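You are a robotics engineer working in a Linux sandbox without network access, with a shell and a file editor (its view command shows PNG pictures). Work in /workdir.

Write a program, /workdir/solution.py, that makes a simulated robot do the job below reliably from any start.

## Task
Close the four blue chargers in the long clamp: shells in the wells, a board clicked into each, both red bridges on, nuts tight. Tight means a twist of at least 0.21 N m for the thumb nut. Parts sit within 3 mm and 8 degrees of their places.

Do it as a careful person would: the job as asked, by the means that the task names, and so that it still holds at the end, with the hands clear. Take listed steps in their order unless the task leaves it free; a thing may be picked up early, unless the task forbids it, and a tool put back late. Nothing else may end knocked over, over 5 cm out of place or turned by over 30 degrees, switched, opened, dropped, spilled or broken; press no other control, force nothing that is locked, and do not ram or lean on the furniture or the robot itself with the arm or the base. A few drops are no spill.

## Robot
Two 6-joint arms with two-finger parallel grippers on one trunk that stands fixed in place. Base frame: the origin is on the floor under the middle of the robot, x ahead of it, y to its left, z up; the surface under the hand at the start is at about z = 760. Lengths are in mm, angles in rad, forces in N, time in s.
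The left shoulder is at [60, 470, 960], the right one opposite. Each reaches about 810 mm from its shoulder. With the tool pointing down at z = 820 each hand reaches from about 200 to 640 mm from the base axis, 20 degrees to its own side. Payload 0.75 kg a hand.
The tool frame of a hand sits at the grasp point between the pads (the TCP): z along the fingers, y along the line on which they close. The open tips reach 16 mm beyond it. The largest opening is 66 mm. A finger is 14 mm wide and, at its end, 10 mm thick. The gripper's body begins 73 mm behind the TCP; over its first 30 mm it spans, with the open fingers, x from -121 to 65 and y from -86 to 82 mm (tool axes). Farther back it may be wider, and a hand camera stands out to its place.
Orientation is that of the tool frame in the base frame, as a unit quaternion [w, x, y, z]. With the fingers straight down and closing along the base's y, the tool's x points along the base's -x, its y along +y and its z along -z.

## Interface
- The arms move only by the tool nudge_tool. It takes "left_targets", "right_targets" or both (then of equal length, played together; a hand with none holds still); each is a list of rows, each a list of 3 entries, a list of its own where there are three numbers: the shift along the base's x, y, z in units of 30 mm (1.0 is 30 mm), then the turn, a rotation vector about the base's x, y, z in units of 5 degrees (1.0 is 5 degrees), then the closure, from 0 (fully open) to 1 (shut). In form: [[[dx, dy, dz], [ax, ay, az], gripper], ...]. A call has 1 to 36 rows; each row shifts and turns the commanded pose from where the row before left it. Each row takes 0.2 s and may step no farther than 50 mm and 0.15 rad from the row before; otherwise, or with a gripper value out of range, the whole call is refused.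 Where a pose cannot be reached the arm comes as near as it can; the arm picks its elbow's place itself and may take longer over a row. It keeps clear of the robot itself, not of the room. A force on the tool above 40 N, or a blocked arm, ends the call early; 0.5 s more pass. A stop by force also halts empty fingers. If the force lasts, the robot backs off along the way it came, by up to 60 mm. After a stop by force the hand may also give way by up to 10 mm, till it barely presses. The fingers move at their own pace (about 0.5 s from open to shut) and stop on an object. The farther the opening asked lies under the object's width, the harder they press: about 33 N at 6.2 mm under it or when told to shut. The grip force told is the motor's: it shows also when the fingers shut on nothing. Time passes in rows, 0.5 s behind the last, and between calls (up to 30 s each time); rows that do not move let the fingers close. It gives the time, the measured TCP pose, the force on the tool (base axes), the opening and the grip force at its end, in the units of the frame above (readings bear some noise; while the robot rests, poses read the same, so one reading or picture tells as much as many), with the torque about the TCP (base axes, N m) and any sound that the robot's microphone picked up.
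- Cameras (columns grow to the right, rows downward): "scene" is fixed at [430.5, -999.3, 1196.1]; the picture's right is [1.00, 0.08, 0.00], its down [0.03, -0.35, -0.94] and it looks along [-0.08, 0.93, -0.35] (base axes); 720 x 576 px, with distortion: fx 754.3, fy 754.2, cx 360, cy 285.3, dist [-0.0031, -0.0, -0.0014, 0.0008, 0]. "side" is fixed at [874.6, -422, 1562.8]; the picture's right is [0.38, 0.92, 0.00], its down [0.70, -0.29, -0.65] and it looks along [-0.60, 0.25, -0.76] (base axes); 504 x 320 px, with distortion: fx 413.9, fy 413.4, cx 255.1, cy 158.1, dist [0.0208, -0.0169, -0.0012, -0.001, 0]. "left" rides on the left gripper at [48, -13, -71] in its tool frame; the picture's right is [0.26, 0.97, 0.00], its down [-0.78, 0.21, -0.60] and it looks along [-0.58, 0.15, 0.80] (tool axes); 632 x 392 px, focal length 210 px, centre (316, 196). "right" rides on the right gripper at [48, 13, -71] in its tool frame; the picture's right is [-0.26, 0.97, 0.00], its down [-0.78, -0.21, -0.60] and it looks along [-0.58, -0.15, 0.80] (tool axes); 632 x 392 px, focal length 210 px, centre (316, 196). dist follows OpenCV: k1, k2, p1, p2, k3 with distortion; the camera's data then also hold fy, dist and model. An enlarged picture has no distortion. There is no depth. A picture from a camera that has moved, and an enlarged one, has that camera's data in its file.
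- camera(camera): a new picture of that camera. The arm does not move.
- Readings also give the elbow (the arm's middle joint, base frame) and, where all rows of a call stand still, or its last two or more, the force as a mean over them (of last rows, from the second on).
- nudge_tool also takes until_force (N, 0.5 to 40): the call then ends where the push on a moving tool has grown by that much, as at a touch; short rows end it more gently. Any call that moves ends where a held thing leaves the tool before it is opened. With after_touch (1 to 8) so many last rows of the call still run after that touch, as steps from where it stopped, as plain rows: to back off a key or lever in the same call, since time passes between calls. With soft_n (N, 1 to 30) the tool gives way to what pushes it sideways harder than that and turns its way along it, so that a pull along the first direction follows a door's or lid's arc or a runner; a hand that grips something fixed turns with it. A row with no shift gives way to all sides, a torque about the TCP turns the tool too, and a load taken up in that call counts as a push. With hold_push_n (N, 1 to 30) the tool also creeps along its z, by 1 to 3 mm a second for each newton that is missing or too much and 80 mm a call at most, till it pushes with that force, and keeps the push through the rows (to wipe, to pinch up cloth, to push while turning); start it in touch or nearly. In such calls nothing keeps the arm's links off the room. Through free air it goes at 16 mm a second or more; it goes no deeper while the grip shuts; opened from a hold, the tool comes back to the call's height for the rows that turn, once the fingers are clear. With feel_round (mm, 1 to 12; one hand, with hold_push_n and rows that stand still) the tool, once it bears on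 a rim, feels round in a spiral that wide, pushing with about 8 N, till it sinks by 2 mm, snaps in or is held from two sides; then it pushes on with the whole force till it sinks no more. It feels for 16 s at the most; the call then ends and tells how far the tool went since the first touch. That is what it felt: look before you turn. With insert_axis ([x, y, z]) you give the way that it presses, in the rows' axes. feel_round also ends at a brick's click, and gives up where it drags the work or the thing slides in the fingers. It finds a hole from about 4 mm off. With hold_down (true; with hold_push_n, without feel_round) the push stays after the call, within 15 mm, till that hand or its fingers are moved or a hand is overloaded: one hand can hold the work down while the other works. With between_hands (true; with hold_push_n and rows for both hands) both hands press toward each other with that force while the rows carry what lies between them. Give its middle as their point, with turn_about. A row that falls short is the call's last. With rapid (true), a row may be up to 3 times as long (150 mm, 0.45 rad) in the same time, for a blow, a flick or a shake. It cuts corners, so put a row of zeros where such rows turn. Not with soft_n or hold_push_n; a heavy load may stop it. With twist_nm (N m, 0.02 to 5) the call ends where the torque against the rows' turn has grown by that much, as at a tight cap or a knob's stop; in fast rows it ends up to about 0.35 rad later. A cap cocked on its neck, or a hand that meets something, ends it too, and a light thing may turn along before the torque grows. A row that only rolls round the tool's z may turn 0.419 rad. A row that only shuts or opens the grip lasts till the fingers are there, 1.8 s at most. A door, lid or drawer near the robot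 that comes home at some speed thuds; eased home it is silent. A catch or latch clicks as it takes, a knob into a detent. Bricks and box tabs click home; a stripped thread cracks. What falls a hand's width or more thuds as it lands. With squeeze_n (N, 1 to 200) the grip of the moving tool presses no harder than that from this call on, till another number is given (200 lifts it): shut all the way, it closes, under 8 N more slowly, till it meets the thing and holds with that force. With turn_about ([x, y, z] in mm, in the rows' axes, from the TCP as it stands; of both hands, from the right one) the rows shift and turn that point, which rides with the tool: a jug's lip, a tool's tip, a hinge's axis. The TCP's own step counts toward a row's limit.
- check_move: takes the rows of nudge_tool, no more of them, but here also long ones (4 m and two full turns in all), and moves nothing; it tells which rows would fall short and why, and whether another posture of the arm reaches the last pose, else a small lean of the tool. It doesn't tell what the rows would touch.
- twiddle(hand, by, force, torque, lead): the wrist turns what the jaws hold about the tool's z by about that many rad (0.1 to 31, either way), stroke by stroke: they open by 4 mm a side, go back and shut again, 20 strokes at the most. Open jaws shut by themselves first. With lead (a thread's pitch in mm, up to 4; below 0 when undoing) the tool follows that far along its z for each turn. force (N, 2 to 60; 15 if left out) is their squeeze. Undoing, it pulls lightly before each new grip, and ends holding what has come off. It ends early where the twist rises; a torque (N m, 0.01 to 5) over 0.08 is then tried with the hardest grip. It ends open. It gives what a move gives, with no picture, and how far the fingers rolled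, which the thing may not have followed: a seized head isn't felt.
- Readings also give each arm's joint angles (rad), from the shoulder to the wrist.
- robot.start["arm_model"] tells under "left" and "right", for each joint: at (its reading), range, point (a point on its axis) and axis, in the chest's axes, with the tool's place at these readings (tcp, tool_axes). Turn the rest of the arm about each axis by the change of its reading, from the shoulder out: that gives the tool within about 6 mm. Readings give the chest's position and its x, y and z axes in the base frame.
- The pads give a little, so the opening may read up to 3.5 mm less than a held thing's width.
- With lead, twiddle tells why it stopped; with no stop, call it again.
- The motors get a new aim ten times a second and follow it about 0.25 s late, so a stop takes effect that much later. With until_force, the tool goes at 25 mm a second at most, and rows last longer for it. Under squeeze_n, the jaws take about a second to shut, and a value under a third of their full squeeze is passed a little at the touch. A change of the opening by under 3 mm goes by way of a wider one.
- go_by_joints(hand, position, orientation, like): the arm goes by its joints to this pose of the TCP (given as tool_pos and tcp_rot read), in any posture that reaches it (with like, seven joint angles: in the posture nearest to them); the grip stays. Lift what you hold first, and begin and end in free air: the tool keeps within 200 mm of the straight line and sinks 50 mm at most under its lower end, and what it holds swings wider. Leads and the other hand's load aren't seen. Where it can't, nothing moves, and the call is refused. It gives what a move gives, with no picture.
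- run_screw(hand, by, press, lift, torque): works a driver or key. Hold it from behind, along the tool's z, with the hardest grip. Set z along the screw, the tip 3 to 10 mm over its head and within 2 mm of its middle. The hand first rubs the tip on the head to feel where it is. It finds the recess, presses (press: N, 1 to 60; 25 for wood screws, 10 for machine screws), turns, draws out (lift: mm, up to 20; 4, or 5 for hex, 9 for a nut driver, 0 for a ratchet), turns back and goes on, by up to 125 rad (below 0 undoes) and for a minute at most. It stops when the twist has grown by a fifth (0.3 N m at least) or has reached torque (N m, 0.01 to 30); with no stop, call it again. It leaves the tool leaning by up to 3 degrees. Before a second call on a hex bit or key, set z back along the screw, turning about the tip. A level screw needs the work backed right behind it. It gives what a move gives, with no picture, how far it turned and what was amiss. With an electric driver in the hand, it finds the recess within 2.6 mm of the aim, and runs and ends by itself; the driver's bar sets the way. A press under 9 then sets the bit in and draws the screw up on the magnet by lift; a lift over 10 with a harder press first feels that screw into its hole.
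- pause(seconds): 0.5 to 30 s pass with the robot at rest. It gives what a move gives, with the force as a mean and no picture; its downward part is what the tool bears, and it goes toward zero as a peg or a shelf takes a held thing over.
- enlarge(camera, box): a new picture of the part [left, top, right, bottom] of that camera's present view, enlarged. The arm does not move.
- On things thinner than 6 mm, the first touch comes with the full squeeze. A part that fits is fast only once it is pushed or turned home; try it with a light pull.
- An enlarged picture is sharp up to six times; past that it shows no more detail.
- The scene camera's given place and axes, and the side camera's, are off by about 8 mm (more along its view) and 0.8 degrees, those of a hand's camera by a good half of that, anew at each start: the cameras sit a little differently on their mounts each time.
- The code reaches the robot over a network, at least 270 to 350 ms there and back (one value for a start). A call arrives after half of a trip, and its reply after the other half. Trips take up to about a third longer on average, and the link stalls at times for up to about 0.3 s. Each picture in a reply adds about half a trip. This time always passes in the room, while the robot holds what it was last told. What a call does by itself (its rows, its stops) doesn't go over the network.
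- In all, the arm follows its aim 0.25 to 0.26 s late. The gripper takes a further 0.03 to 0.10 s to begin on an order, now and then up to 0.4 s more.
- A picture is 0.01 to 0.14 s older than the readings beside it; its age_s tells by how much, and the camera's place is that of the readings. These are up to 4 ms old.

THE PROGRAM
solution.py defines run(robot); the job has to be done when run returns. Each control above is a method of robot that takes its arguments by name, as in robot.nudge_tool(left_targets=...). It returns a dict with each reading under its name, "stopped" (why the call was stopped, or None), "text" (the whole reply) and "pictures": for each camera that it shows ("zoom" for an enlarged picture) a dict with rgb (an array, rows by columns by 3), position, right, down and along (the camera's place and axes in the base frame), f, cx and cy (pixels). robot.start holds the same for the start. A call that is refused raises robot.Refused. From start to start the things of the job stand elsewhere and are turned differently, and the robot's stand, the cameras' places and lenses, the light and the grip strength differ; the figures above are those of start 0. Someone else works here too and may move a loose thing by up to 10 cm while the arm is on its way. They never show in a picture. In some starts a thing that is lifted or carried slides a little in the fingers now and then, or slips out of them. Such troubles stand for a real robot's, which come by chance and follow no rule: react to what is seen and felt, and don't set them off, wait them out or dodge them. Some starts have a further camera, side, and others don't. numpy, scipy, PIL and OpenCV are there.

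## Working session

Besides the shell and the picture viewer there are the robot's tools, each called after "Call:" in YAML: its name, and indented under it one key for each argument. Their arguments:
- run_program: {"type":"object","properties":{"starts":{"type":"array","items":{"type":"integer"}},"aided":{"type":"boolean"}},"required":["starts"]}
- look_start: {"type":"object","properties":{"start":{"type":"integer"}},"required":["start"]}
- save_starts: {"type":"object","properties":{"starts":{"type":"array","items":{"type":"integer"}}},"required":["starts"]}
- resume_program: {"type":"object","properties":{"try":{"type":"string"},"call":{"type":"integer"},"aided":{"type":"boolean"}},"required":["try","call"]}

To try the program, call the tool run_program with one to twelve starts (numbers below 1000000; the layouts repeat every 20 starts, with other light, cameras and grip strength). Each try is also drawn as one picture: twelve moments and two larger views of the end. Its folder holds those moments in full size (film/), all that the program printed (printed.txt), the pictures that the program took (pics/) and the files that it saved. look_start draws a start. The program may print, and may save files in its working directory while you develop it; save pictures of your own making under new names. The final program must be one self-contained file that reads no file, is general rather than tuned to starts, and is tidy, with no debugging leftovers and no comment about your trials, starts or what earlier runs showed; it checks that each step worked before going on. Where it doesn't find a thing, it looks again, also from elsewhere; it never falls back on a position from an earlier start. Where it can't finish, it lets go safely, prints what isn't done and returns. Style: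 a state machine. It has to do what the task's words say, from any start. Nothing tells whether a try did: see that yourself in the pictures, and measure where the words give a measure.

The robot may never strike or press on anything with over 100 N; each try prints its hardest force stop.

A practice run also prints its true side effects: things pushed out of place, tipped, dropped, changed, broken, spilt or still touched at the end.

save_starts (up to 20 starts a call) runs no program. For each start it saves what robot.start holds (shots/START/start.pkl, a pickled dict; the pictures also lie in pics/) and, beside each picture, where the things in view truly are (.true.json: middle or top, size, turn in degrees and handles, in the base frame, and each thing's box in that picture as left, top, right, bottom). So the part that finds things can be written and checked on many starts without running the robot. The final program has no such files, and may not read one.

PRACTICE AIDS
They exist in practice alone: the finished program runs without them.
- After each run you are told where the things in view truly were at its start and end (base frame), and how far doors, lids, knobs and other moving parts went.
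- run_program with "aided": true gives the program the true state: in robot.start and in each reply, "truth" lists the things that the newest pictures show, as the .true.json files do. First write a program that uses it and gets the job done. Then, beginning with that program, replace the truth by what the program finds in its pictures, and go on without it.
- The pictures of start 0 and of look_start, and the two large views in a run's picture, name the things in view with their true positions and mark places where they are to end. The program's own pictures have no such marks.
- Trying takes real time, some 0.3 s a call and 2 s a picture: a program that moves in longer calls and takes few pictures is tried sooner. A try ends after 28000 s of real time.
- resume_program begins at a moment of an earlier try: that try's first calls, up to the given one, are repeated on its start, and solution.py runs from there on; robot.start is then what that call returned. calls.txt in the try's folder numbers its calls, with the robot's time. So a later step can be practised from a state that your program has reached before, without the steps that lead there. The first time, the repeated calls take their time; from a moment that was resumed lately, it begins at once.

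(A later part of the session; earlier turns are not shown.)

```bash
cd /workdir; cat src/90_job.py
```

```text
# ------------------------------------------------------------------ the job

CLEAR_HEIGHT = 875.0        # on the way, nothing hangs lower than this
MOST_TROUBLES, MOST_POPS = 40, 80       # for one seat
OVERSHOOT = 10.0            # a part is let down at most this far past its seat
STROKE = 2.6                # rad that the last joint turns to either side
MOST_STROKES = 14
LIGHT_GRIP, FULL_GRIP = 12, 200
SEATED_TWIST, LEAST_TWIST, GOOD_TWIST = 0.1, 0.235, 0.27    # N m as read, with room for the wrist's friction
PROBES = [(0, 0), (0, 0), (0.9, 0), (-0.9, 0), (0, 2), (0, -2), (1.8, 0), (-1.8, 0)]    # aims at a seat, try by try


def vantage(x, y, z, pitch, yaw):
    return shift(x, y, z) @ turn(y=pitch) @ turn(z=yaw) @ DOWN


PARKS = {"right": vantage(300, -400, 1080, 0, -60), "left": vantage(300, 300, 1080, 0, -15)}
VANTAGES = {"right": [vantage(380, -260, 1100, 8, 15), vantage(490, -260, 1060, 8, 15), vantage(450, -200, 1000, 0, -60),
                      vantage(450, -500, 1020, 0, -90), vantage(330, -130, 1020, 0, -90)],
            "left": [PARKS["left"], vantage(480, 280, 1060, 8, -15), vantage(420, 260, 1020, 0, 60),
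                     vantage(330, 130, 1020, 0, 90)]}


class Job:
    """The state machine: each state is a method that gives the next one."""

    def __init__(self, robot):
        self.link = Link(robot)
        self.right, self.left = Hand(self.link, "right"), Hand(self.link, "left")
        self.bench = Bench([self.right, self.left])
        self.planner = Planner(self.bench, self.right, self.left)
        self.open_seats = list(JOB)
        self.hand = self.right      # the hand at work; the other one is parked
        self.plan = None
        self.origin = None          # where the part in hand was taken from
        self.twist = 0.0            # how tight the nut at work has been turned
        self.troubles = self.pops = self.probes = self.strokes = self.silent_presses = 0

    def run(self):
        state = self.survey
        while state:
            try:
                state = state()
            except Trouble as trouble:
                print(f"Trouble: {trouble}.")
                self.troubles += trouble.weight
                state = self.recover if self.troubles <= MOST_TROUBLES else self.give_up

    # ---- moving and looking

    def employ(self, hand):
        if hand is not self.hand:
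            self.travel(PARKS[self.hand.name])
        self.hand = hand

    def travel(self, goal):
        """Moves up, across and down, unless the goal is close by."""
        hand, goal = self.hand, self.hand.drawn_in(goal)
        hang = TIP_Z + (hand.load.kind.height if hand.load else 0)
        vias = [hand.drawn_in(shift(z=CLEAR_HEIGHT + hang - pose[2, 3]) @ pose)
                for pose in (hand.pose, goal) if pose[2, 3] - hang < CLEAR_HEIGHT]
        step = gap(hand.pose, goal)
        hand.sweep(*(vias if norm(step[:2]) > 30 or norm(step[3:]) > 40 else []), goal, pace=20 if hand.load else 35)

    def look(self):
        shot = self.hand.develop(self.hand.picture())
        self.bench.observe(shot)
        return shot

    def views(self):
        """Shots from where the hand is, then from higher up, then from farther back."""
        yield self.look()
        for step in (shift(z=30), shift(y=-25 * self.hand.side, z=20)):
            self.hand.sweep(self.hand.drawn_in(step @ self.hand.pose))
            yield self.look()

    def seat_pose(self):
        """Where the part is to end, turned as the hand will hold it there."""
        seat = self.plan.seat
        pose = self.bench.pose(seat)
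        if seat in BOARD_SEATS:
            shell = self.bench.pose(self.bench.occupant(Part(SHELL, CLAMP, seat.local)))
            pose = shift(*shell[:2, 3], pose[2, 3]) @ turn(z=heading(shell))
        if seat in NUT_SEATS:
            return pose @ turn(z=np.degrees(self.hand.joints_at(pose @ self.plan.grip)[5] + STROKE))
        return pose @ facing(self.hand)

    def standing(self):
        """How high the part stands over its seat."""
        return self.bench.pose(self.plan.part)[2, 3] - self.bench.pose(self.plan.seat)[2, 3]

    def unclicked(self):
        """How many of the boards in the clamp have not been heard to click, or have popped out again."""
        return sum(bool(self.bench.occupant(seat)) for seat in BOARD_SEATS) - self.link.clicks

    # ---- states: finding

    def survey(self):
        """Both cameras learn how they sit on their hands, and find the fixtures and the parts."""
        shots = []
        for hand, count in ((self.left, 1), (self.right, 3)):
            pictures = [self.link.robot.start["pictures"][hand.name]]
            hand.take_command()
            for pose in VANTAGES[hand.name][:count]:
                hand.sweep(pose)
                pictures.append(hand.picture())
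            self.bench.atlas.set_mount(hand, hand.find_mount(pictures))
            shots = [hand.develop(picture) for picture in pictures] + shots
        for step in (self.bench.observe, self.bench.take_stock):
            for shot in shots:
                shot.hand.situate(shot)
                step(shot)
        self.open_seats[:4] = self.planner.well_order()
        return self.choose

    def choose(self):
        if not self.open_seats:
            return self.finish
        self.plan = self.planner.route(self.open_seats[0])
        return self.approach if self.plan else self.search

    def search(self):
        """Looks from one place after another until there is a way to go on."""
        seat, self.bench.spots = self.open_seats[0], []
        for hand in (self.hand, self.left if self.hand is self.right else self.right):
            self.employ(hand)
            for pose in sorted(VANTAGES[hand.name], key=lambda pose: norm(gap(hand.pose, pose)[:2])):
                self.travel(pose)
                shot = self.look()
                self.bench.seek(shot, seat.kind)
                self.bench.recount(shot, seat.kind)
                if self.planner.route(seat):
                    return self.choose
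        self.bench.forget_loose(seat.kind)
        raise Trouble(f"no {seat.kind.name} was found within reach", weight=15)

    def look_below(self):
        """Seeks a part that has slipped or been tipped over, however it has landed."""
        self.plan = None
        self.travel(shift(z=max(CLEAR_HEIGHT - self.hand.pose[2, 3], 0)) @ self.hand.pose)
        for shot in self.views():
            self.bench.seek(shot, self.open_seats[0].kind)
            if self.open_seats[0].kind is NUT:
                for kind in FALLEN[NUT]:
                    self.bench.spot(shot, kind, within=160)
        return self.choose

    # ---- states: bringing a part to its seat

    def approach(self):
        """Hovers over the part and makes sure of its place."""
        _, hand, part, spin, grip, _ = self.plan
        self.employ(hand)
        hand.closure, expected = closure_for(part.kind.opening), self.bench.pose(part)
        self.travel(shift(z=part.kind.bite + 26) @ at_rest(expected) @ spin @ grip)
        self.bench.atlas.loosen(TRAY)
        for shot in self.views():
            if part.kind is NUT and self.bench.upturned(shot, part):
                part.kind, self.plan = UPTURNED_NUT, None
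                raise Trouble("the nut lies upside down")
            if self.bench.located(part) and self.bench.confirm(shot, part, 10, part.kind.play):
                break
        else:
            if self.bench.located(part):
                self.bench.parts.remove(part)
            self.bench.seek(shot, self.open_seats[0].kind)
        if not self.bench.still_at(part, expected) or part not in self.bench.parts:
            raise Trouble(f"the {part.kind.name} is not where it was")
        return self.grasp

    def grasp(self):
        _, hand, part, spin, grip, _ = self.plan
        kind, pose, tips = part.kind, self.bench.pose(part), shift(z=TIP_Z)
        goal = at_rest(pose) @ spin @ grip
        step = gap(hand.pose, goal)
        if norm(step[:2]) > 5 or step[2] < -kind.bite - 40:
            hand.sweep(shift(z=kind.bite + 15) @ goal)
        if hand.lower(goal @ tips, tips, 3, aim=1.2) and gap(hand.pose, goal)[2] < -kind.bite / 2:
            raise Trouble(f"the fingers met something over the {kind.name}")
        hand.set_opening(0, squeeze_n=FULL_GRIP)
        if abs(hand.opening - 2 * kind.half[0] + 1) > 3:
            raise Trouble(f"the fingers closed to {hand.opening:.0f} mm on the {kind.name}")
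        if gap(hand.pose, goal)[2] > 3:
            raise Trouble(f"the fingers sank too far down the {kind.name}")
        self.origin = next((seat for seat in RESTS + JOB if self.bench.occupant(seat) is part),
                           Seat(kind, part.carrier, part.local @ spin @ facing(hand), 0))
        self.bench.pick_up(part, hand, pose @ spin)
        self.twist = self.probes = self.strokes = 0
        hand.rise(self.origin.depth + 8)
        return self.bring

    def bring(self):
        """Holds the part over its seat and looks at both."""
        hand, seat, expected = self.hand, self.plan.seat, self.seat_pose()
        self.travel(hand.placing(expected @ shift(z=seat.depth + HOVER)))
        hand.check_hold()
        self.bench.atlas.loosen(TRAY)
        if not any(self.bench.confirm_load(shot) for shot in self.views()):
            print(f"The {seat.kind.name} is felt but not seen in the fingers.")
        if seat.carrier is TRAY and not self.bench.still_at(seat, expected):
            self.plan = self.plan._replace(seat=None)
            raise Trouble("the tray is not where it was")
        if seat in NUT_SEATS and hand.holds_askew():
            self.plan = self.plan._replace(seat=None)
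            raise Trouble("the nut lies askew in the fingers")
        return self.insert

    def divert(self):
        """Finds a place to put down a part that cannot go where it was meant to."""
        for pose in VANTAGES[self.hand.name]:
            if plan := self.planner.detour(self.plan, self.open_seats[0]):
                self.plan = plan
                return self.bring
            self.travel(pose)
            self.bench.take_stock(self.look())
        raise Trouble(f"there is no place to put the {self.plan.part.kind.name} down", weight=15)

    def insert(self):
        hand, seat = self.hand, self.plan.seat
        pose = self.seat_pose() @ shift(*PROBES[self.probes % len(PROBES)])
        foot = shift(z=-min(seat.kind.height, 45))
        goal, point = pose @ foot, hand.load.local @ foot
        step = gap(hand.pose @ point, goal)
        if seat in NUT_SEATS:
            hand.take_command()
        if norm(step[:2]) > 5 or norm(step[3:]) > 4 or step[2] < -seat.depth - HOVER - 15:
            hand.sweep(hand.placing(pose @ shift(z=seat.depth + HOVER - 8)))
        met = hand.lower(goal @ shift(z=-OVERSHOOT), point, seat.depth + OVERSHOOT, push=5)
        hand.check_hold()
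        if met and self.standing() < seat.leeway:
            return self.thread if seat in NUT_SEATS else self.release
        self.probes += 1
        standing = self.standing()
        hand.rise(seat.depth - standing + 8)
        if self.probes % len(PROBES) == 0:
            self.planner.discourage(self.plan)
            self.plan = self.plan._replace(seat=None)
        raise Trouble(f"the {seat.kind.name} stopped {standing:.0f} mm over its seat")

    def release(self):
        _, hand, part, _, _, seat = self.plan
        self.bench.put_down(hand, seat.carrier, shift(z=-self.standing()) @ upright(self.bench.pose(part)) @ facing(hand))
        hand.set_opening(part.kind.opening)
        hand.rise(part.kind.bite + 20, step=12)
        return self.click if seat in BOARD_SEATS else self.verify

    def turn_over(self):
        """Rights a fallen part: grips it, tips it in the air, sets it down and draws the fingers off it."""
        hand, part = self.hand, self.plan.part
        pose = self.bench.pose(part)
        place = shift(*pose[:2, 3], TABLE) @ turn(z=heading(pose)) @ facing(hand)
        for way in RIGHTINGS[part.kind]:
            aloft = [shift(z=20) @ place @ tool for tool in way]
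            hand.sweep(aloft[0])
            if hand.lower(place @ way[0], np.eye(4), 10, aim=1.2):
                hand.rise(5)
            hand.set_opening(0)
            hand.rise(12)
            hand.sweep(*aloft[1:])
            hand.lower(shift(z=-8) @ place @ way[-1], np.eye(4), 15, aim=1.2, push=5)
            hand.set_opening(part.kind.opening)
            hand.sweep(hand.pose @ shift(z=-25), *aloft[::-1])
        raise Trouble(f"the {part.kind.name} had to be righted")

    # ---- states: fastening

    def press(self, top):
        """Pushes down on a top face with the shut fingertips, until a click is heard."""
        hand, tips, clicks = self.hand, shift(TIP_X, 0, TIP_Z), self.link.clicks
        hand.closure = 1.0
        self.travel(shift(z=18) @ top @ ACROSS @ invert(tips))
        hand.lower(shift(z=-8) @ top @ ACROSS, tips, 14, aim=1.5, push=16, until=lambda: self.link.clicks > clicks)
        hand.rise(20, step=12)
        self.silent_presses = 0 if self.link.clicks > clicks else self.silent_presses + 1

    def settle_clicks(self):
        """Mends the count for sounds that went unheard: a board that stays silent under press after press is home."""
        if self.unclicked() < 0 or self.silent_presses >= 4:
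            self.link.clicks += self.unclicked()
            self.silent_presses = 0

    def click(self):
        """Presses the board home, beside its socket."""
        for along in (8, -8):
            if self.unclicked() > 0:
                self.press(self.seat_pose() @ shift(y=along))
        self.hand.set_opening(BOARD.opening)
        return self.verify

    def thread(self):
        """Gives the nut its first turn, so that it stays on the stud when it is let go."""
        hand = self.hand
        self.bench.put_down(hand, CLAMP, self.seat_pose() @ shift(z=self.standing()))
        hand.roll(STROKE, hand.told[:3, 3] + [0, 0, 3] - hand.pose_at(hand.command)[:3, 3])
        return self.screw

    def nut_miss(self):
        """The shift that brings the fingers to their place on the nut."""
        return gap(self.hand.pose, self.seat_pose() @ shift(z=self.standing() + TIP_Z - 11))[:3]

    def regrip(self, angle, squeeze):
        """Lets go of the nut, sees how far down it is, turns the wrist back and grips it again."""
        hand = self.hand
        hand.set_opening(NUT.opening + 1)
        self.bench.confirm(self.look(), self.plan.part, 3, (1, 1, 3, 1, 1, 0.1))
        hand.roll(angle)
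        for _ in range(3):
            if norm(self.nut_miss() * [1, 1, 0.7]) > 2.5:
                hand.roll(angle + 1.3, 0.8 * self.nut_miss())
                hand.roll(angle)
        nudge = 0.7 * self.nut_miss() - [0, 0, 1]
        hand.set_opening(0, squeeze_n=squeeze)
        if abs(hand.opening - 2 * NUT.half[0] + 1) > 3:
            raise Trouble(f"the fingers closed to {hand.opening:.0f} mm on the nut")
        return nudge

    def straddle(self):
        """Sets the open fingers round a nut that is on its stud."""
        hand, goal = self.hand, self.seat_pose() @ shift(z=self.standing() + 2) @ self.plan.grip
        self.travel(shift(z=35) @ goal)
        self.check_seat()
        hand.take_command()
        if hand.lower(goal, np.eye(4), 12, aim=1.5) and gap(hand.pose, goal)[2] < -4:
            raise Trouble("the fingers met something over the nut")
        return self.screw

    def screw(self):
        """One stroke of the wrist with a light grip; near the seat it goes in steps and stops where the nut begins to bear."""
        hand, nudge, twists = self.hand, self.regrip(-STROKE, LIGHT_GRIP), [0.0]
        self.strokes += 1
        angles = np.linspace(-STROKE, STROKE, 18 if self.standing() < 1.8 else 2)[1:]
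        for angle in angles:
            hand.roll(angle, nudge / len(angles))
            twists.append(hand.twist)
            if self.standing() < 1.8 and np.mean(twists[-2:]) > SEATED_TWIST:
                return self.tighten
        return self.screw if self.strokes < MOST_STROKES else self.tighten

    def tighten(self):
        """Turns the nut on in small steps with the full grip, until the mean twist is safely over the least that is asked."""
        hand, twists = self.hand, [0.0] * 8
        enough = max(GOOD_TWIST - 0.004 * self.pops, LEAST_TWIST)
        self.regrip(-1.0, FULL_GRIP)
        while hand.command[5] < STROKE and np.mean(twists[-8:]) < enough and self.unclicked() <= 0:
            hand.roll(hand.command[5] + (0.04 if max(twists[-3:]) > 1.5 * SEATED_TWIST else 0.1))
            twists.append(hand.twist)
        self.twist = np.mean(twists[-8:])
        if self.unclicked() > 0:
            hand.roll(hand.command[5] - 1.6)
            self.twist = 0.0
        hand.set_opening(NUT.opening)
        hand.rise(30, step=12)
        return self.reclick if self.unclicked() > 0 else self.verify

    def reclick(self):
        """Presses the boards home again, through the bridge under the slackened nut."""
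        for seat in BOARD_SEATS:
            if abs(seat.local[1, 3] - self.plan.seat.local[1, 3]) < BRIDGE.half[1]:
                self.press(self.bench.pose(seat) @ shift(z=BRIDGE.height))
        self.settle_clicks()
        self.hand.set_opening(NUT.opening)
        self.pops += 1
        print("A board popped under the load; the nut was slackened and the board pressed home again.")
        return self.straddle if self.pops <= MOST_POPS else self.give_up

    # ---- states: checking and ending

    def check_seat(self, felt=False):
        """Measures the part in its seat; one that is neither seen nor felt there is given up for lost."""
        part = self.plan.part
        spread = (2, 2, 2, 2, 2, min(part.kind.play[5], 3))
        if not any(self.bench.confirm(shot, part, 4, spread) for shot in self.views()) and not felt:
            self.bench.parts.remove(part)
            raise Trouble(f"the {part.kind.name} is not seen in its seat")

    def verify(self):
        """Looks whether the part sits where it was put."""
        part, seat = self.plan.part, self.plan.seat
        self.check_seat(felt=self.twist > 0 or seat in BOARD_SEATS and self.unclicked() <= 0)
        if seat is self.open_seats[0]:
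            if self.standing() > 2.5:
                raise Trouble(f"the {part.kind.name} stands {self.standing():.1f} mm over its seat")
            if part.kind in (SHELL, BRIDGE) and abs(wrap(heading(part.local), 180)) > 5:
                raise Trouble(f"the {part.kind.name} sits turned")
            self.settle_clicks()
            if self.unclicked() > 0:
                raise Trouble("a board is not clicked home")
            if part.kind is NUT and self.twist < LEAST_TWIST:
                raise Trouble("the nut is not yet tight")
            self.bench.fitted.append(part)
            self.open_seats.remove(seat)
            self.troubles = self.pops = 0
        return self.turn_over if part.kind in RIGHTINGS else self.choose

    def recover(self):
        """Goes on from whatever the hand still holds or has put down."""
        if not self.plan:
            return self.choose
        hand, part, seat = self.hand, self.plan.part, self.plan.seat
        if hand.load:
            hand.check_hold()
            return self.bring if seat else self.divert
        hand.set_opening(part.kind.opening)
        if part in self.bench.parts and (part.carrier is hand or part.kind in RIGHTINGS):
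            self.bench.parts.remove(part)
            return self.look_below
        if hand.pose[2, 3] < CLEAR_HEIGHT:
            hand.rise(25, step=12)
        if self.bench.occupant(seat) is part and seat in BOARD_SEATS + NUT_SEATS:
            return self.click if part.kind is BOARD else self.straddle
        return self.choose

    def give_up(self):
        """Puts back what the hand holds and lets go."""
        hand = self.hand
        if hand.load:
            self.plan, self.probes = self.plan._replace(seat=self.origin), 0
        for _ in range(4):
            with suppress(Trouble):
                if hand.load and self.plan.seat:
                    self.bring()
                    self.insert()
                    self.release()
        with suppress(Trouble):
            if hand.load:
                hand.lower(shift(z=TABLE - hand.pose[2, 3]) @ hand.pose, np.eye(4), 100)
        with suppress(Trouble):
            hand.load = None
            hand.set_opening(NUT.opening)
        return self.finish

    def finish(self):
        with suppress(Trouble):
            self.travel(PARKS[self.hand.name])
        for kind in (SHELL, BOARD, BRIDGE, NUT):
            if count := sum(seat.kind is kind for seat in self.open_seats):
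                print(f"Not done: {count} x {kind.name}.")
        if not self.open_seats:
            print("Done: the four chargers are closed in the clamp and both nuts are tight.")


def run(robot):
    Job(robot).run()
```

```bash
cd /workdir; cat src/20_arm.py src/40_shapes.py
```

```text
# ------------------------------------------------------------------ the arms

DOWN = turn(y=180)          # fingers down, closing along y
ACROSS = turn(z=-90) @ DOWN     # the tool in the frame of a part that it grips across its width
FULL_OPENING = 66.0
TIP_X, TIP_Z = 3.3, 16.0    # middle of the fingertips in the tool frame
FREE_FORCE = 2.0            # the upward force that friction feigns in a free descent
STILL = [0.0, 0.0, 0.0]


def closure_for(opening):
    return float(np.clip(1 - opening / FULL_OPENING, 0, 1))


class Trouble(Exception):
    """A step did not work; the message says what was seen or felt, the weight how much patience it costs."""

    def __init__(self, message, weight=1):
        super().__init__(message)
        self.weight = weight


class Arm:
    """Kinematics of one arm, and moves that close the loop on its readings."""

    def __init__(self, link, name):
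        self.link, self.name = link, name
        self.side = 1 if name == "right" else -1
        model = link.robot.start["arm_model"][name]
        shoulder, elbow, wrist = (np.array(model["point"][i]) for i in (1, 3, 5))
        self.shoulder = shoulder + link.robot.start["chest position"]
        self.upper, self.fore = norm(elbow - shoulder), norm(wrist - elbow)
        self.hand = norm(model["tcp"] - wrist)
        self.crook = np.arctan2(60, 300)
        self.limits = np.delete(model["range"], 2, axis=0)
        self.offsets = np.zeros(6)      # true joint angles less their readings
        self.closure = 0.0
        self.command = self.joints_at(self.told)
        self.lead = np.zeros(6)         # how far each joint's command is ahead for the sake of its friction

    def read(self, what):
        return self.link.latest[f"{self.name}_{what}"]

    @property
    def told(self):
        w, x, y, z = self.read("tcp_rot")
        return frame(self.read("tool_pos"), Rotation.from_quat([x, y, z, w]).as_matrix())

    @property
    def joints(self):
        return self.joints_at(self.told) + self.offsets

    @property
    def pose(self):
        return self.pose_at(self.joints)

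    @property
    def opening(self):
        return self.read("width")

    @property
    def force(self):
        return np.array(self.link.latest.get(f"{self.name}_mean force", self.read("contact_force")))

    @property
    def twist(self):
        """The torque against a clockwise turn about the fingers."""
        return -self.told[:3, 2] @ self.read("ft_torque")

    def wrist(self, pose):
        return pose[:3, 3] - pose[:3, 2] * self.hand

    def stretch(self, pose):
        """What is left of the arm's length at this pose."""
        return self.upper + self.fore - norm(self.wrist(pose) - self.shoulder)

    def pose_at(self, joints):
        q = np.degrees(joints * [self.side, 1, 1, self.side, 1, self.side])
        crook = np.degrees(self.crook)
        return (shift(*self.shoulder) @ turn(z=q[0]) @ turn(y=q[1] + crook) @ shift(z=self.upper)
                @ turn(y=q[2] - crook) @ shift(z=self.fore) @ turn(z=q[3]) @ turn(y=q[4])
                @ turn(z=q[5]) @ shift(z=self.hand))

    def joints_at(self, pose):
        out = self.wrist(pose) - self.shoulder
        cosine = (out @ out - self.upper ** 2 - self.fore ** 2) / (2 * self.upper * self.fore)
        bend = np.arccos(np.clip(cosine, -1, 1))
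        rise = (np.arctan2(norm(out[:2]), out[2])
                - np.arctan2(self.fore * np.sin(bend), self.upper + self.fore * np.cos(bend)))
        yaw = np.arctan2(out[1], out[0])
        hand = (turn(z=np.degrees(yaw)) @ turn(y=np.degrees(rise + bend))).T @ pose
        return np.array([self.side * yaw, rise - self.crook, bend + self.crook,
                         self.side * np.arctan2(hand[1, 2], hand[0, 2]), np.arccos(hand[2, 2]),
                         self.side * np.arctan2(hand[2, 1], -hand[2, 0])])

    def reaches(self, pose):
        """Whether the arm takes this pose with its joints off their stops and its wrist bent the usual way."""
        if self.stretch(pose) < 4:
            return False
        joints = self.joints_at(pose)
        room = np.minimum(joints - self.limits[:, 0], self.limits[:, 1] - joints)
        return bool(np.all(room > [0.1, 0.1, 0.1, 1.5, 0.1, 0.2]) and joints[4] > 0.4)

    def dead_band(self, pose):
        """How far, in rad, each joint's command must lead before the joint moves; the shoulder's grows with its load."""
        out = norm((self.wrist(pose) - self.shoulder)[:2])
        return np.array([3.0, 3 + 0.026 * out, 7.0, 2.5, 3.0, 3.5]) / 1000

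    def send(self, commands, rest=0, **options):
        """Commands a path of joint readings, then stands still for some rows."""
        rows = []
        for command in commands:
            step, self.command = gap(self.pose_at(self.command), self.pose_at(command)), command
            parts = int(max(norm(step[:3]) / 48, norm(step[3:]) / 8.5)) + 1
            rows += [[(step[:3] / parts / 30).tolist(), (step[3:] / parts / 5).tolist(), self.closure]] * parts
        rows += [[STILL, STILL, self.closure]] * rest
        for first in range(0, len(rows), 36):
            reply = self.link.call("nudge_tool", **{f"{self.name}_targets": rows[first:first + 36]}, **options)
            if reply["stopped"]:
                self.command, self.lead = self.joints_at(self.told), np.zeros(6)
                raise Trouble(f"the {self.name} arm was stopped: {reply['stopped']}", weight=4)
        lag = gap(self.told, self.pose_at(self.command))
        if norm(lag[:3]) > 80 or norm(lag[3:]) > 12:
            self.take_command()
            raise Trouble(f"the {self.name} arm did not follow its command", weight=4)

    def take_command(self):
        """Sets the command to the present pose, so that it is exactly known from here on."""
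        self.command, self.lead = self.joints_at(self.told), np.zeros(6)
        self.link.call("go_by_joints", hand=self.name, position=self.read("tool_pos"),
                       orientation=self.read("tcp_rot"), like=self.read("joint angles"))

    def play(self, path, rest=0, **options):
        """Runs through a path of joint angles; the command of a joint that turns back first crosses its dead band."""
        last, commands = self.joints, []
        sag = self.command - self.lead - last
        for joints in path:
            way, last = np.clip((joints - last) / 0.002, -1, 1), joints
            self.lead = self.lead + abs(way) * (np.sign(way) * self.dead_band(self.pose_at(joints)) - self.lead)
            commands.append(joints + sag + self.lead)
        self.send(commands, rest, **options)

    def roll(self, angle, nudge=STILL, **options):
        """Turns the last joint to an angle, while the tool's command shifts by the nudge."""
        change = self.joints_at(shift(*nudge) @ self.pose_at(self.command)) - self.command
        change[5] = angle - self.command[5]
        count = int(abs(change[5]) / 0.147) + 1
        self.send(self.command + np.outer(np.arange(1, count + 1) / count, change), **options)

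    def steer(self, miss, point):
        """One small step of a point that rides with the tool. The stiff elbow is never turned back for a correction."""
        joints, here = self.joints, self.pose @ point
        slopes = np.transpose([gap(here, self.pose_at(joints + 0.001 * unit) @ point) for unit in np.eye(6)])
        vertical = np.linalg.solve(slopes, [0, 0, miss[2], 0, 0, 0])
        change = np.zeros(6)
        change[2] = np.clip(np.linalg.solve(slopes, miss)[2], *sorted([0, 1.6 * vertical[2]]))
        rising = miss[2] != 0
        weights = np.array([3, 3, 2 * rising, 0.5, 0.5, 1.5])
        free = np.array([True, rising, False, True, True, True])
        change[free] = np.linalg.lstsq(slopes[:, free] * weights[:, None], (miss - slopes @ change) * weights)[0]
        self.play([joints + change / 1000 * part for part in (1 / 3, 2 / 3, 1)])

    def lower(self, goal, point, mouth, aim=0.8, push=6.0, until=lambda: False):
        """Lets a point down to the goal, lined up to within aim at the height of the mouth. Tells whether it met something."""
        free_forces, pauses = [FREE_FORCE], 0
        for _ in range(70):
            miss = gap(self.pose @ point, goal)
            height, aside = -miss[2], norm(miss[:2])
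            if height < 0.8:
                return False
            step, gain = min(height, max(3.0, (height - mouth) / 3)), 0.45
            if height < mouth - 3:
                gain *= max(0.0, 1 - 1 / max(aside, 1))
            elif aside > aim + 0.3 * max(height - step - mouth, 0) and pauses < 8:
                step, gain, pauses = 0.0, 0.7, pauses + 1
            self.steer(np.r_[miss[:2] * gain, -step, miss[3:] * 0.45], point)
            if until() or self.force[2] > np.median(free_forces) + push:
                return True
            if step and height + gap(self.pose @ point, goal)[2] > step / 2:
                free_forces.append(self.force[2])
        raise Trouble(f"the {self.name} hand did not get down")

    def rise(self, height, step=8.0):
        """Goes straight up in corrected steps."""
        goal = shift(z=height) @ self.pose
        for _ in range(20):
            miss = gap(self.pose, goal)
            if miss[2] < 3:
                return
            self.steer(np.r_[miss[:2] * 0.6, min(miss[2], step), miss[3:] * 0.45], np.eye(4))
        raise Trouble(f"the {self.name} hand did not get up")

    def drawn_in(self, pose):
        """The pose, moved level toward the shoulder if it is out of reach."""
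        out = self.wrist(pose) - self.shoulder
        level = np.sqrt((self.upper + self.fore - 10) ** 2 - out[2] ** 2)
        return shift(*out[:2] * min(level / norm(out[:2]) - 1, 0)) @ pose

    def attitude(self, pose):
        """Wrist place, lean and spin of a pose, with the spin counted as the last joint follows it."""
        flipped, joints = pose @ DOWN, np.degrees(self.joints_at(pose))
        axis = np.cross([0, 0, 1], flipped[:3, 2])
        lean = axis / max(norm(axis), 1e-9) * lean_of(flipped)
        rough = self.side * (joints[0] - joints[5])
        return np.r_[self.wrist(pose), lean, rough + wrap(heading(turn(*-lean) @ flipped) - rough)]

    def sweep(self, *goals, pace=35.0):
        """A long move through free air, by way of the given poses."""
        path, last = [], self.attitude(self.pose)
        for goal in goals:
            change = self.attitude(goal) - last
            count = int(1.3 * max(norm(change[:3]) / pace, norm(change[3:]) / 7.5)) + 1
            for t in np.arange(1, count + 1) / count:
                at = last + change * (t + t * t * (3 - 2 * t)) / 2
                pose = shift(*at[:3]) @ turn(*at[3:6]) @ turn(z=at[6]) @ DOWN @ shift(z=self.hand)
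                path.append(self.joints_at(pose))
            last = last + change
        self.play(path, rest=1)

    def set_opening(self, opening, **options):
        self.closure = closure_for(opening)
        self.play([], rest=3, **options)


class Link:
    """The robot's calls, its newest readings and how many boards it has heard click home and stay there."""

    def __init__(self, robot):
        self.robot, self.latest, self.clicks = robot, robot.start, 0

    def call(self, control, **arguments):
        try:
            reply = getattr(self.robot, control)(**arguments)
        except self.robot.Refused as refusal:
            raise Trouble(f"{control} was refused: {refusal}") from refusal
        if "right_tool_pos" in reply:
            self.latest = reply
        heard = str(reply.get("heard"))
        self.clicks += heard.count("snap") - heard.count("pop")
        return reply


# ------------------------------------------------------------------ shapes
# Each thing has its origin in the middle of its top face and its length along y.

TABLE = 760.0
MAT_DEPTH = 200.0       # how far the mat reaches from the clamp toward the robot


def finger_outline(opening):
    """The fingers' edges as a hand's own camera sees them, in the tool frame."""
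    tip, heel, front = np.array([4.9, 0.08, 14.79]), np.array([-1.36, 0.08, 14.79]), np.array([8.0, 2.19, 15.76])
    edges = np.vstack([line(front, front + [6.18, 12.99, -30], 20, GREEN), line(heel, tip, 4, GREEN),
                       line(heel + [-16.38, 4.59, -45], heel, 20, GREEN)])
    edges[:, 1] += opening / 2
    return np.vstack([edges, edges * [1, -1, 1, -1, 1, -1, 1, 1, 1]])


def finger_corners(opening):
    finger = np.array([[8, 0, 16], [8, 2.2, 16], [-1.4, 0, 15], [-1.4, 2.2, 15], [14, 15, -14], [24, 5, -42],
                       [24, 36, -42], [-34, 7, -75], [-34, 45, -75]]) + [0, opening / 2, 0]
    return finger, finger * [1, -1, 1]


def hand_surface(opening):
    """Points on the fingers, on the undersides of their rail, the camera and the motor, and on the motor's back."""
    fingers = [np.linspace(a, b, 8) for finger in finger_corners(opening) for a, b in combinations(finger, 2)]
    return np.vstack([*fingers, lattice(span(32, 8), span(88, 8), [-73]), lattice(span(16, 8) + 50, span(32, 8), [-68]),
                      lattice(span(36, 9) - 86, span(45, 9), [-92]), lattice([-127], span(45, 9), span(18, 6) - 116)])


def paleness(rgb):
    red, green, _ = np.moveaxis(rgb, -1, 0)
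    return np.clip(np.minimum((red / green - 0.78) / 0.1, (1.6 - red / green) / 0.1), -1, 1)


def blueness(rgb):
    _, green, blue = np.moveaxis(rgb, -1, 0)
    return np.clip((blue / green - 1.25) / 0.15, -1, 1)


def redness(rgb):
    red, green, blue = np.moveaxis(rgb, -1, 0)
    return np.clip((red / np.maximum(green, blue) - 1.35) / 0.25, -1, 1)


def brassiness(rgb):
    red, _, blue = np.moveaxis(rgb, -1, 0)
    return np.minimum(paleness(rgb), np.maximum((red / blue - 1.05) / 0.1, (blue > 215) - 1))


def green_by(rgb, factor):
    red, green, blue = np.moveaxis(rgb, -1, 0)
    return (green > factor * red) & (green > blue)


def tray_colours(rgb):
    return np.maximum(paleness(rgb), blueness(rgb))


@dataclass(eq=False)
class Kind:
    name: str
    half: tuple             # half its width and length
    height: float
    outline: np.ndarray     # the edges of its top face
    colour: object          # gives 1 for its colour and -1 for others
    patch: float = 0.0      # how far along y from the middle that colour shows
    bite: float = 0.0       # how far the fingertips go under its top
    spins: tuple = (0,)     # turns about z that leave it the same
    hole: np.ndarray = None
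    foot: tuple = ()        # lower edges that the camera of the holding hand sees
    skirt: float = 0.0      # how far down the sides look like the top face
    play: tuple = (6, 6, 0.7, 0.7, 0.7, 5)     # how far its pose may be from where it was last seen
    least_support: float = 0.55                 # the share of its outline that a picture must bear out

    @property
    def opening(self):
        return 2 * self.half[0] + 13

    def edges(self, eye):
        """The outline as seen from a place in the thing's frame: a skirt in view shows by its lower edge."""
        edges = self.outline.copy()
        near = np.cross(eye - edges[:, :3], edges[:, 3:6])[:, 2] > 0
        edges[near & ~edges[:, 6:].any(1), 2] -= self.skirt
        return edges

    def body(self, pose):
        return block(pose, self.half, -self.height, -0.5)


WELLS, POSTS, POCKETS = (101.0, 29.0, -29.0, -101.0), (65.0, -65.0), (-90.0, -30.0, 30.0, 90.0)
POST_HALF, STUD_TOP, TAB_HALF, TAB_HEIGHT = (4.5, 4.5), 50.5, (13.0, 160.0), 7.0

CLAMP = Kind("clamp", (30.1, 135.0), 35.5, np.vstack(
    [rectangle((30.1, 135.0), 0, 5, RED)] + [placed(shift(y=y), stadium((12.45, 21.05), 0, 3.5, -RED)) for y in WELLS]),
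    paleness)
TRAY = Kind("tray", (52.7, 125.2), 29.0, rectangle((52.7, 125.2), 0, 5, RED), tray_colours)
SHELL = Kind("shell", (10.0, 19.0), 57.0, stadium((8.55, 17.95), 0, 2, 0.7 * RED - 1.4 * BLUE), blueness, patch=15, bite=22,
             foot=stadium((9.8, 19.2), -39.5, 1.5, (BLUE - RED) / 2)[18:27])
SHELL_RIM = np.vstack([SHELL.outline, stadium((9.85, 19.1), 0, 1.5, ANY_CHANGE)])
PRONG_HEADS = np.vstack([placed(shift(y=y), rectangle((2.9, 0.55), -38, 0.7, RED)) for y in (-6.35, 6.35)])
SOCKET = rectangle((2.55, 6.2), 0, 1.2, -GREEN)
BASE_PLATE = rectangle((7.05, 15.3), -39, 1.5, 2 * GREEN - RED - BLUE)
BOARD = Kind("board", (7.95, 18.2), 40.0, np.vstack([stadium((7.9, 18.1), 0, 2.5, ANY_CHANGE), SOCKET]), paleness,
             patch=12, bite=16, hole=SOCKET, foot=BASE_PLATE[BASE_PLATE[:, 1] > 10], skirt=3.4)
SQUARE_HOLE, ROUND_HOLE = rectangle((5.55, 5.55), 0, 2.5, -RED), stadium((4.05, 4.05), 0, 1.5, -RED)
BRIDGE = Kind("bridge", (11.0, 53.9), 14.0, np.vstack([rectangle((11.0, 53.9), 0, 3, (RED - GREEN) / 2), SQUARE_HOLE]),
              redness, patch=45, bite=12, spins=(0, 180), least_support=0.75)
NUT = Kind("nut", (14.0, 14.0), 16.0, np.vstack([stadium((13.4, 13.4), 0, 2.5, ANY_CHANGE), ROUND_HOLE]),
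           brassiness, patch=9, bite=13, spins=tuple(range(0, 360, 15)), hole=ROUND_HOLE,
           play=(6, 6, 1, 8, 8, 0.1))
EMPTY_POCKETS = {SHELL: stadium((11.15, 20.5), 0, 4, -RED), BOARD: rectangle((7.2, 17.8), 0, 4, -RED)}

# How a part may land after it has slipped. The nut on its rim has its origin on its axis, which lies along y.
BOSS = np.vstack([stadium((9.0, 9.0), 0, 2, ANY_CHANGE), ROUND_HOLE])
RIM_ARC = placed(turn(x=90), stadium((14.0, 14.0), 0, 2, ANY_CHANGE)[3:19])
UPTURNED_NUT = replace(NUT, name="upturned nut", hole=BOSS,
                       outline=np.vstack([stadium((13.6, 13.6), -4, 2.5, ANY_CHANGE), ROUND_HOLE]))
EDGEWISE_NUT = Kind("edgewise nut", (14.0, 8.0), 14.0, np.vstack(
    [placed(turn(z=spin) @ shift(y=6), np.vstack([RIM_ARC, line((14, -12, 0), (14, 0, 0), 5, ANY_CHANGE)]))
     for spin in (0, 180)]), brassiness, patch=2, bite=8, spins=(0, 180))
EDGEWISE_BRIDGE = replace(BRIDGE, name="edgewise bridge", half=(7.0, 53.9), height=22.0,
                          outline=rectangle((7.0, 53.9), 0, 3, (RED - GREEN) / 2))
FALLEN = {NUT: (UPTURNED_NUT, EDGEWISE_NUT), BRIDGE: (EDGEWISE_BRIDGE,)}

# The height and slope of a bridge that lies on the tray, or has one end on the mat.
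PERCHES = [(TRAY.height, 0)] + [(BRIDGE.half[1] * np.sin(np.radians(abs(slope))), slope) for slope in range(-27, 28, 9)]


@dataclass(eq=False)
class Part:
    """A part, at a pose in the frame of what carries it: a fixture, a hand or (None) the table."""
    kind: Kind
    carrier: object
    local: np.ndarray


@dataclass(eq=False)
class Seat(Part):
    """A place for a part, which it enters at a depth above its end; it may stop short by the leeway."""
    depth: float
    leeway: float = 3.5


RIM, CAP_TOP = 26.0, 29.0     # heights of a seated shell and of its clicked board over the clamp
SHELL_SEATS = [Seat(SHELL, CLAMP, shift(0, y, RIM), 17, leeway=5) for y in WELLS]
BOARD_SEATS = [Seat(BOARD, CLAMP, shift(0, y, CAP_TOP), 38, leeway=19) for y in WELLS]
BRIDGE_SEATS = [Seat(BRIDGE, CLAMP, shift(0, y, CAP_TOP + BRIDGE.height), 22) for y in POSTS]
NUT_SEATS = [Seat(NUT, CLAMP, shift(0, y, CAP_TOP + BRIDGE.height + NUT.height), 7, leeway=9.5) for y in POSTS]
JOB = SHELL_SEATS + BOARD_SEATS + BRIDGE_SEATS + NUT_SEATS
TRAY_POCKETS = ([Seat(SHELL, TRAY, shift(27, y, 33), 15) for y in POCKETS]
                + [Seat(BOARD, TRAY, shift(-27, y, 21.8), 18) for y in POCKETS])
RESTS = TRAY_POCKETS + SHELL_SEATS[:1] + [Seat(BRIDGE, TRAY, shift(0, y, BRIDGE.height), 0) for y in (-95, -60, 0, 60, 95)]
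```

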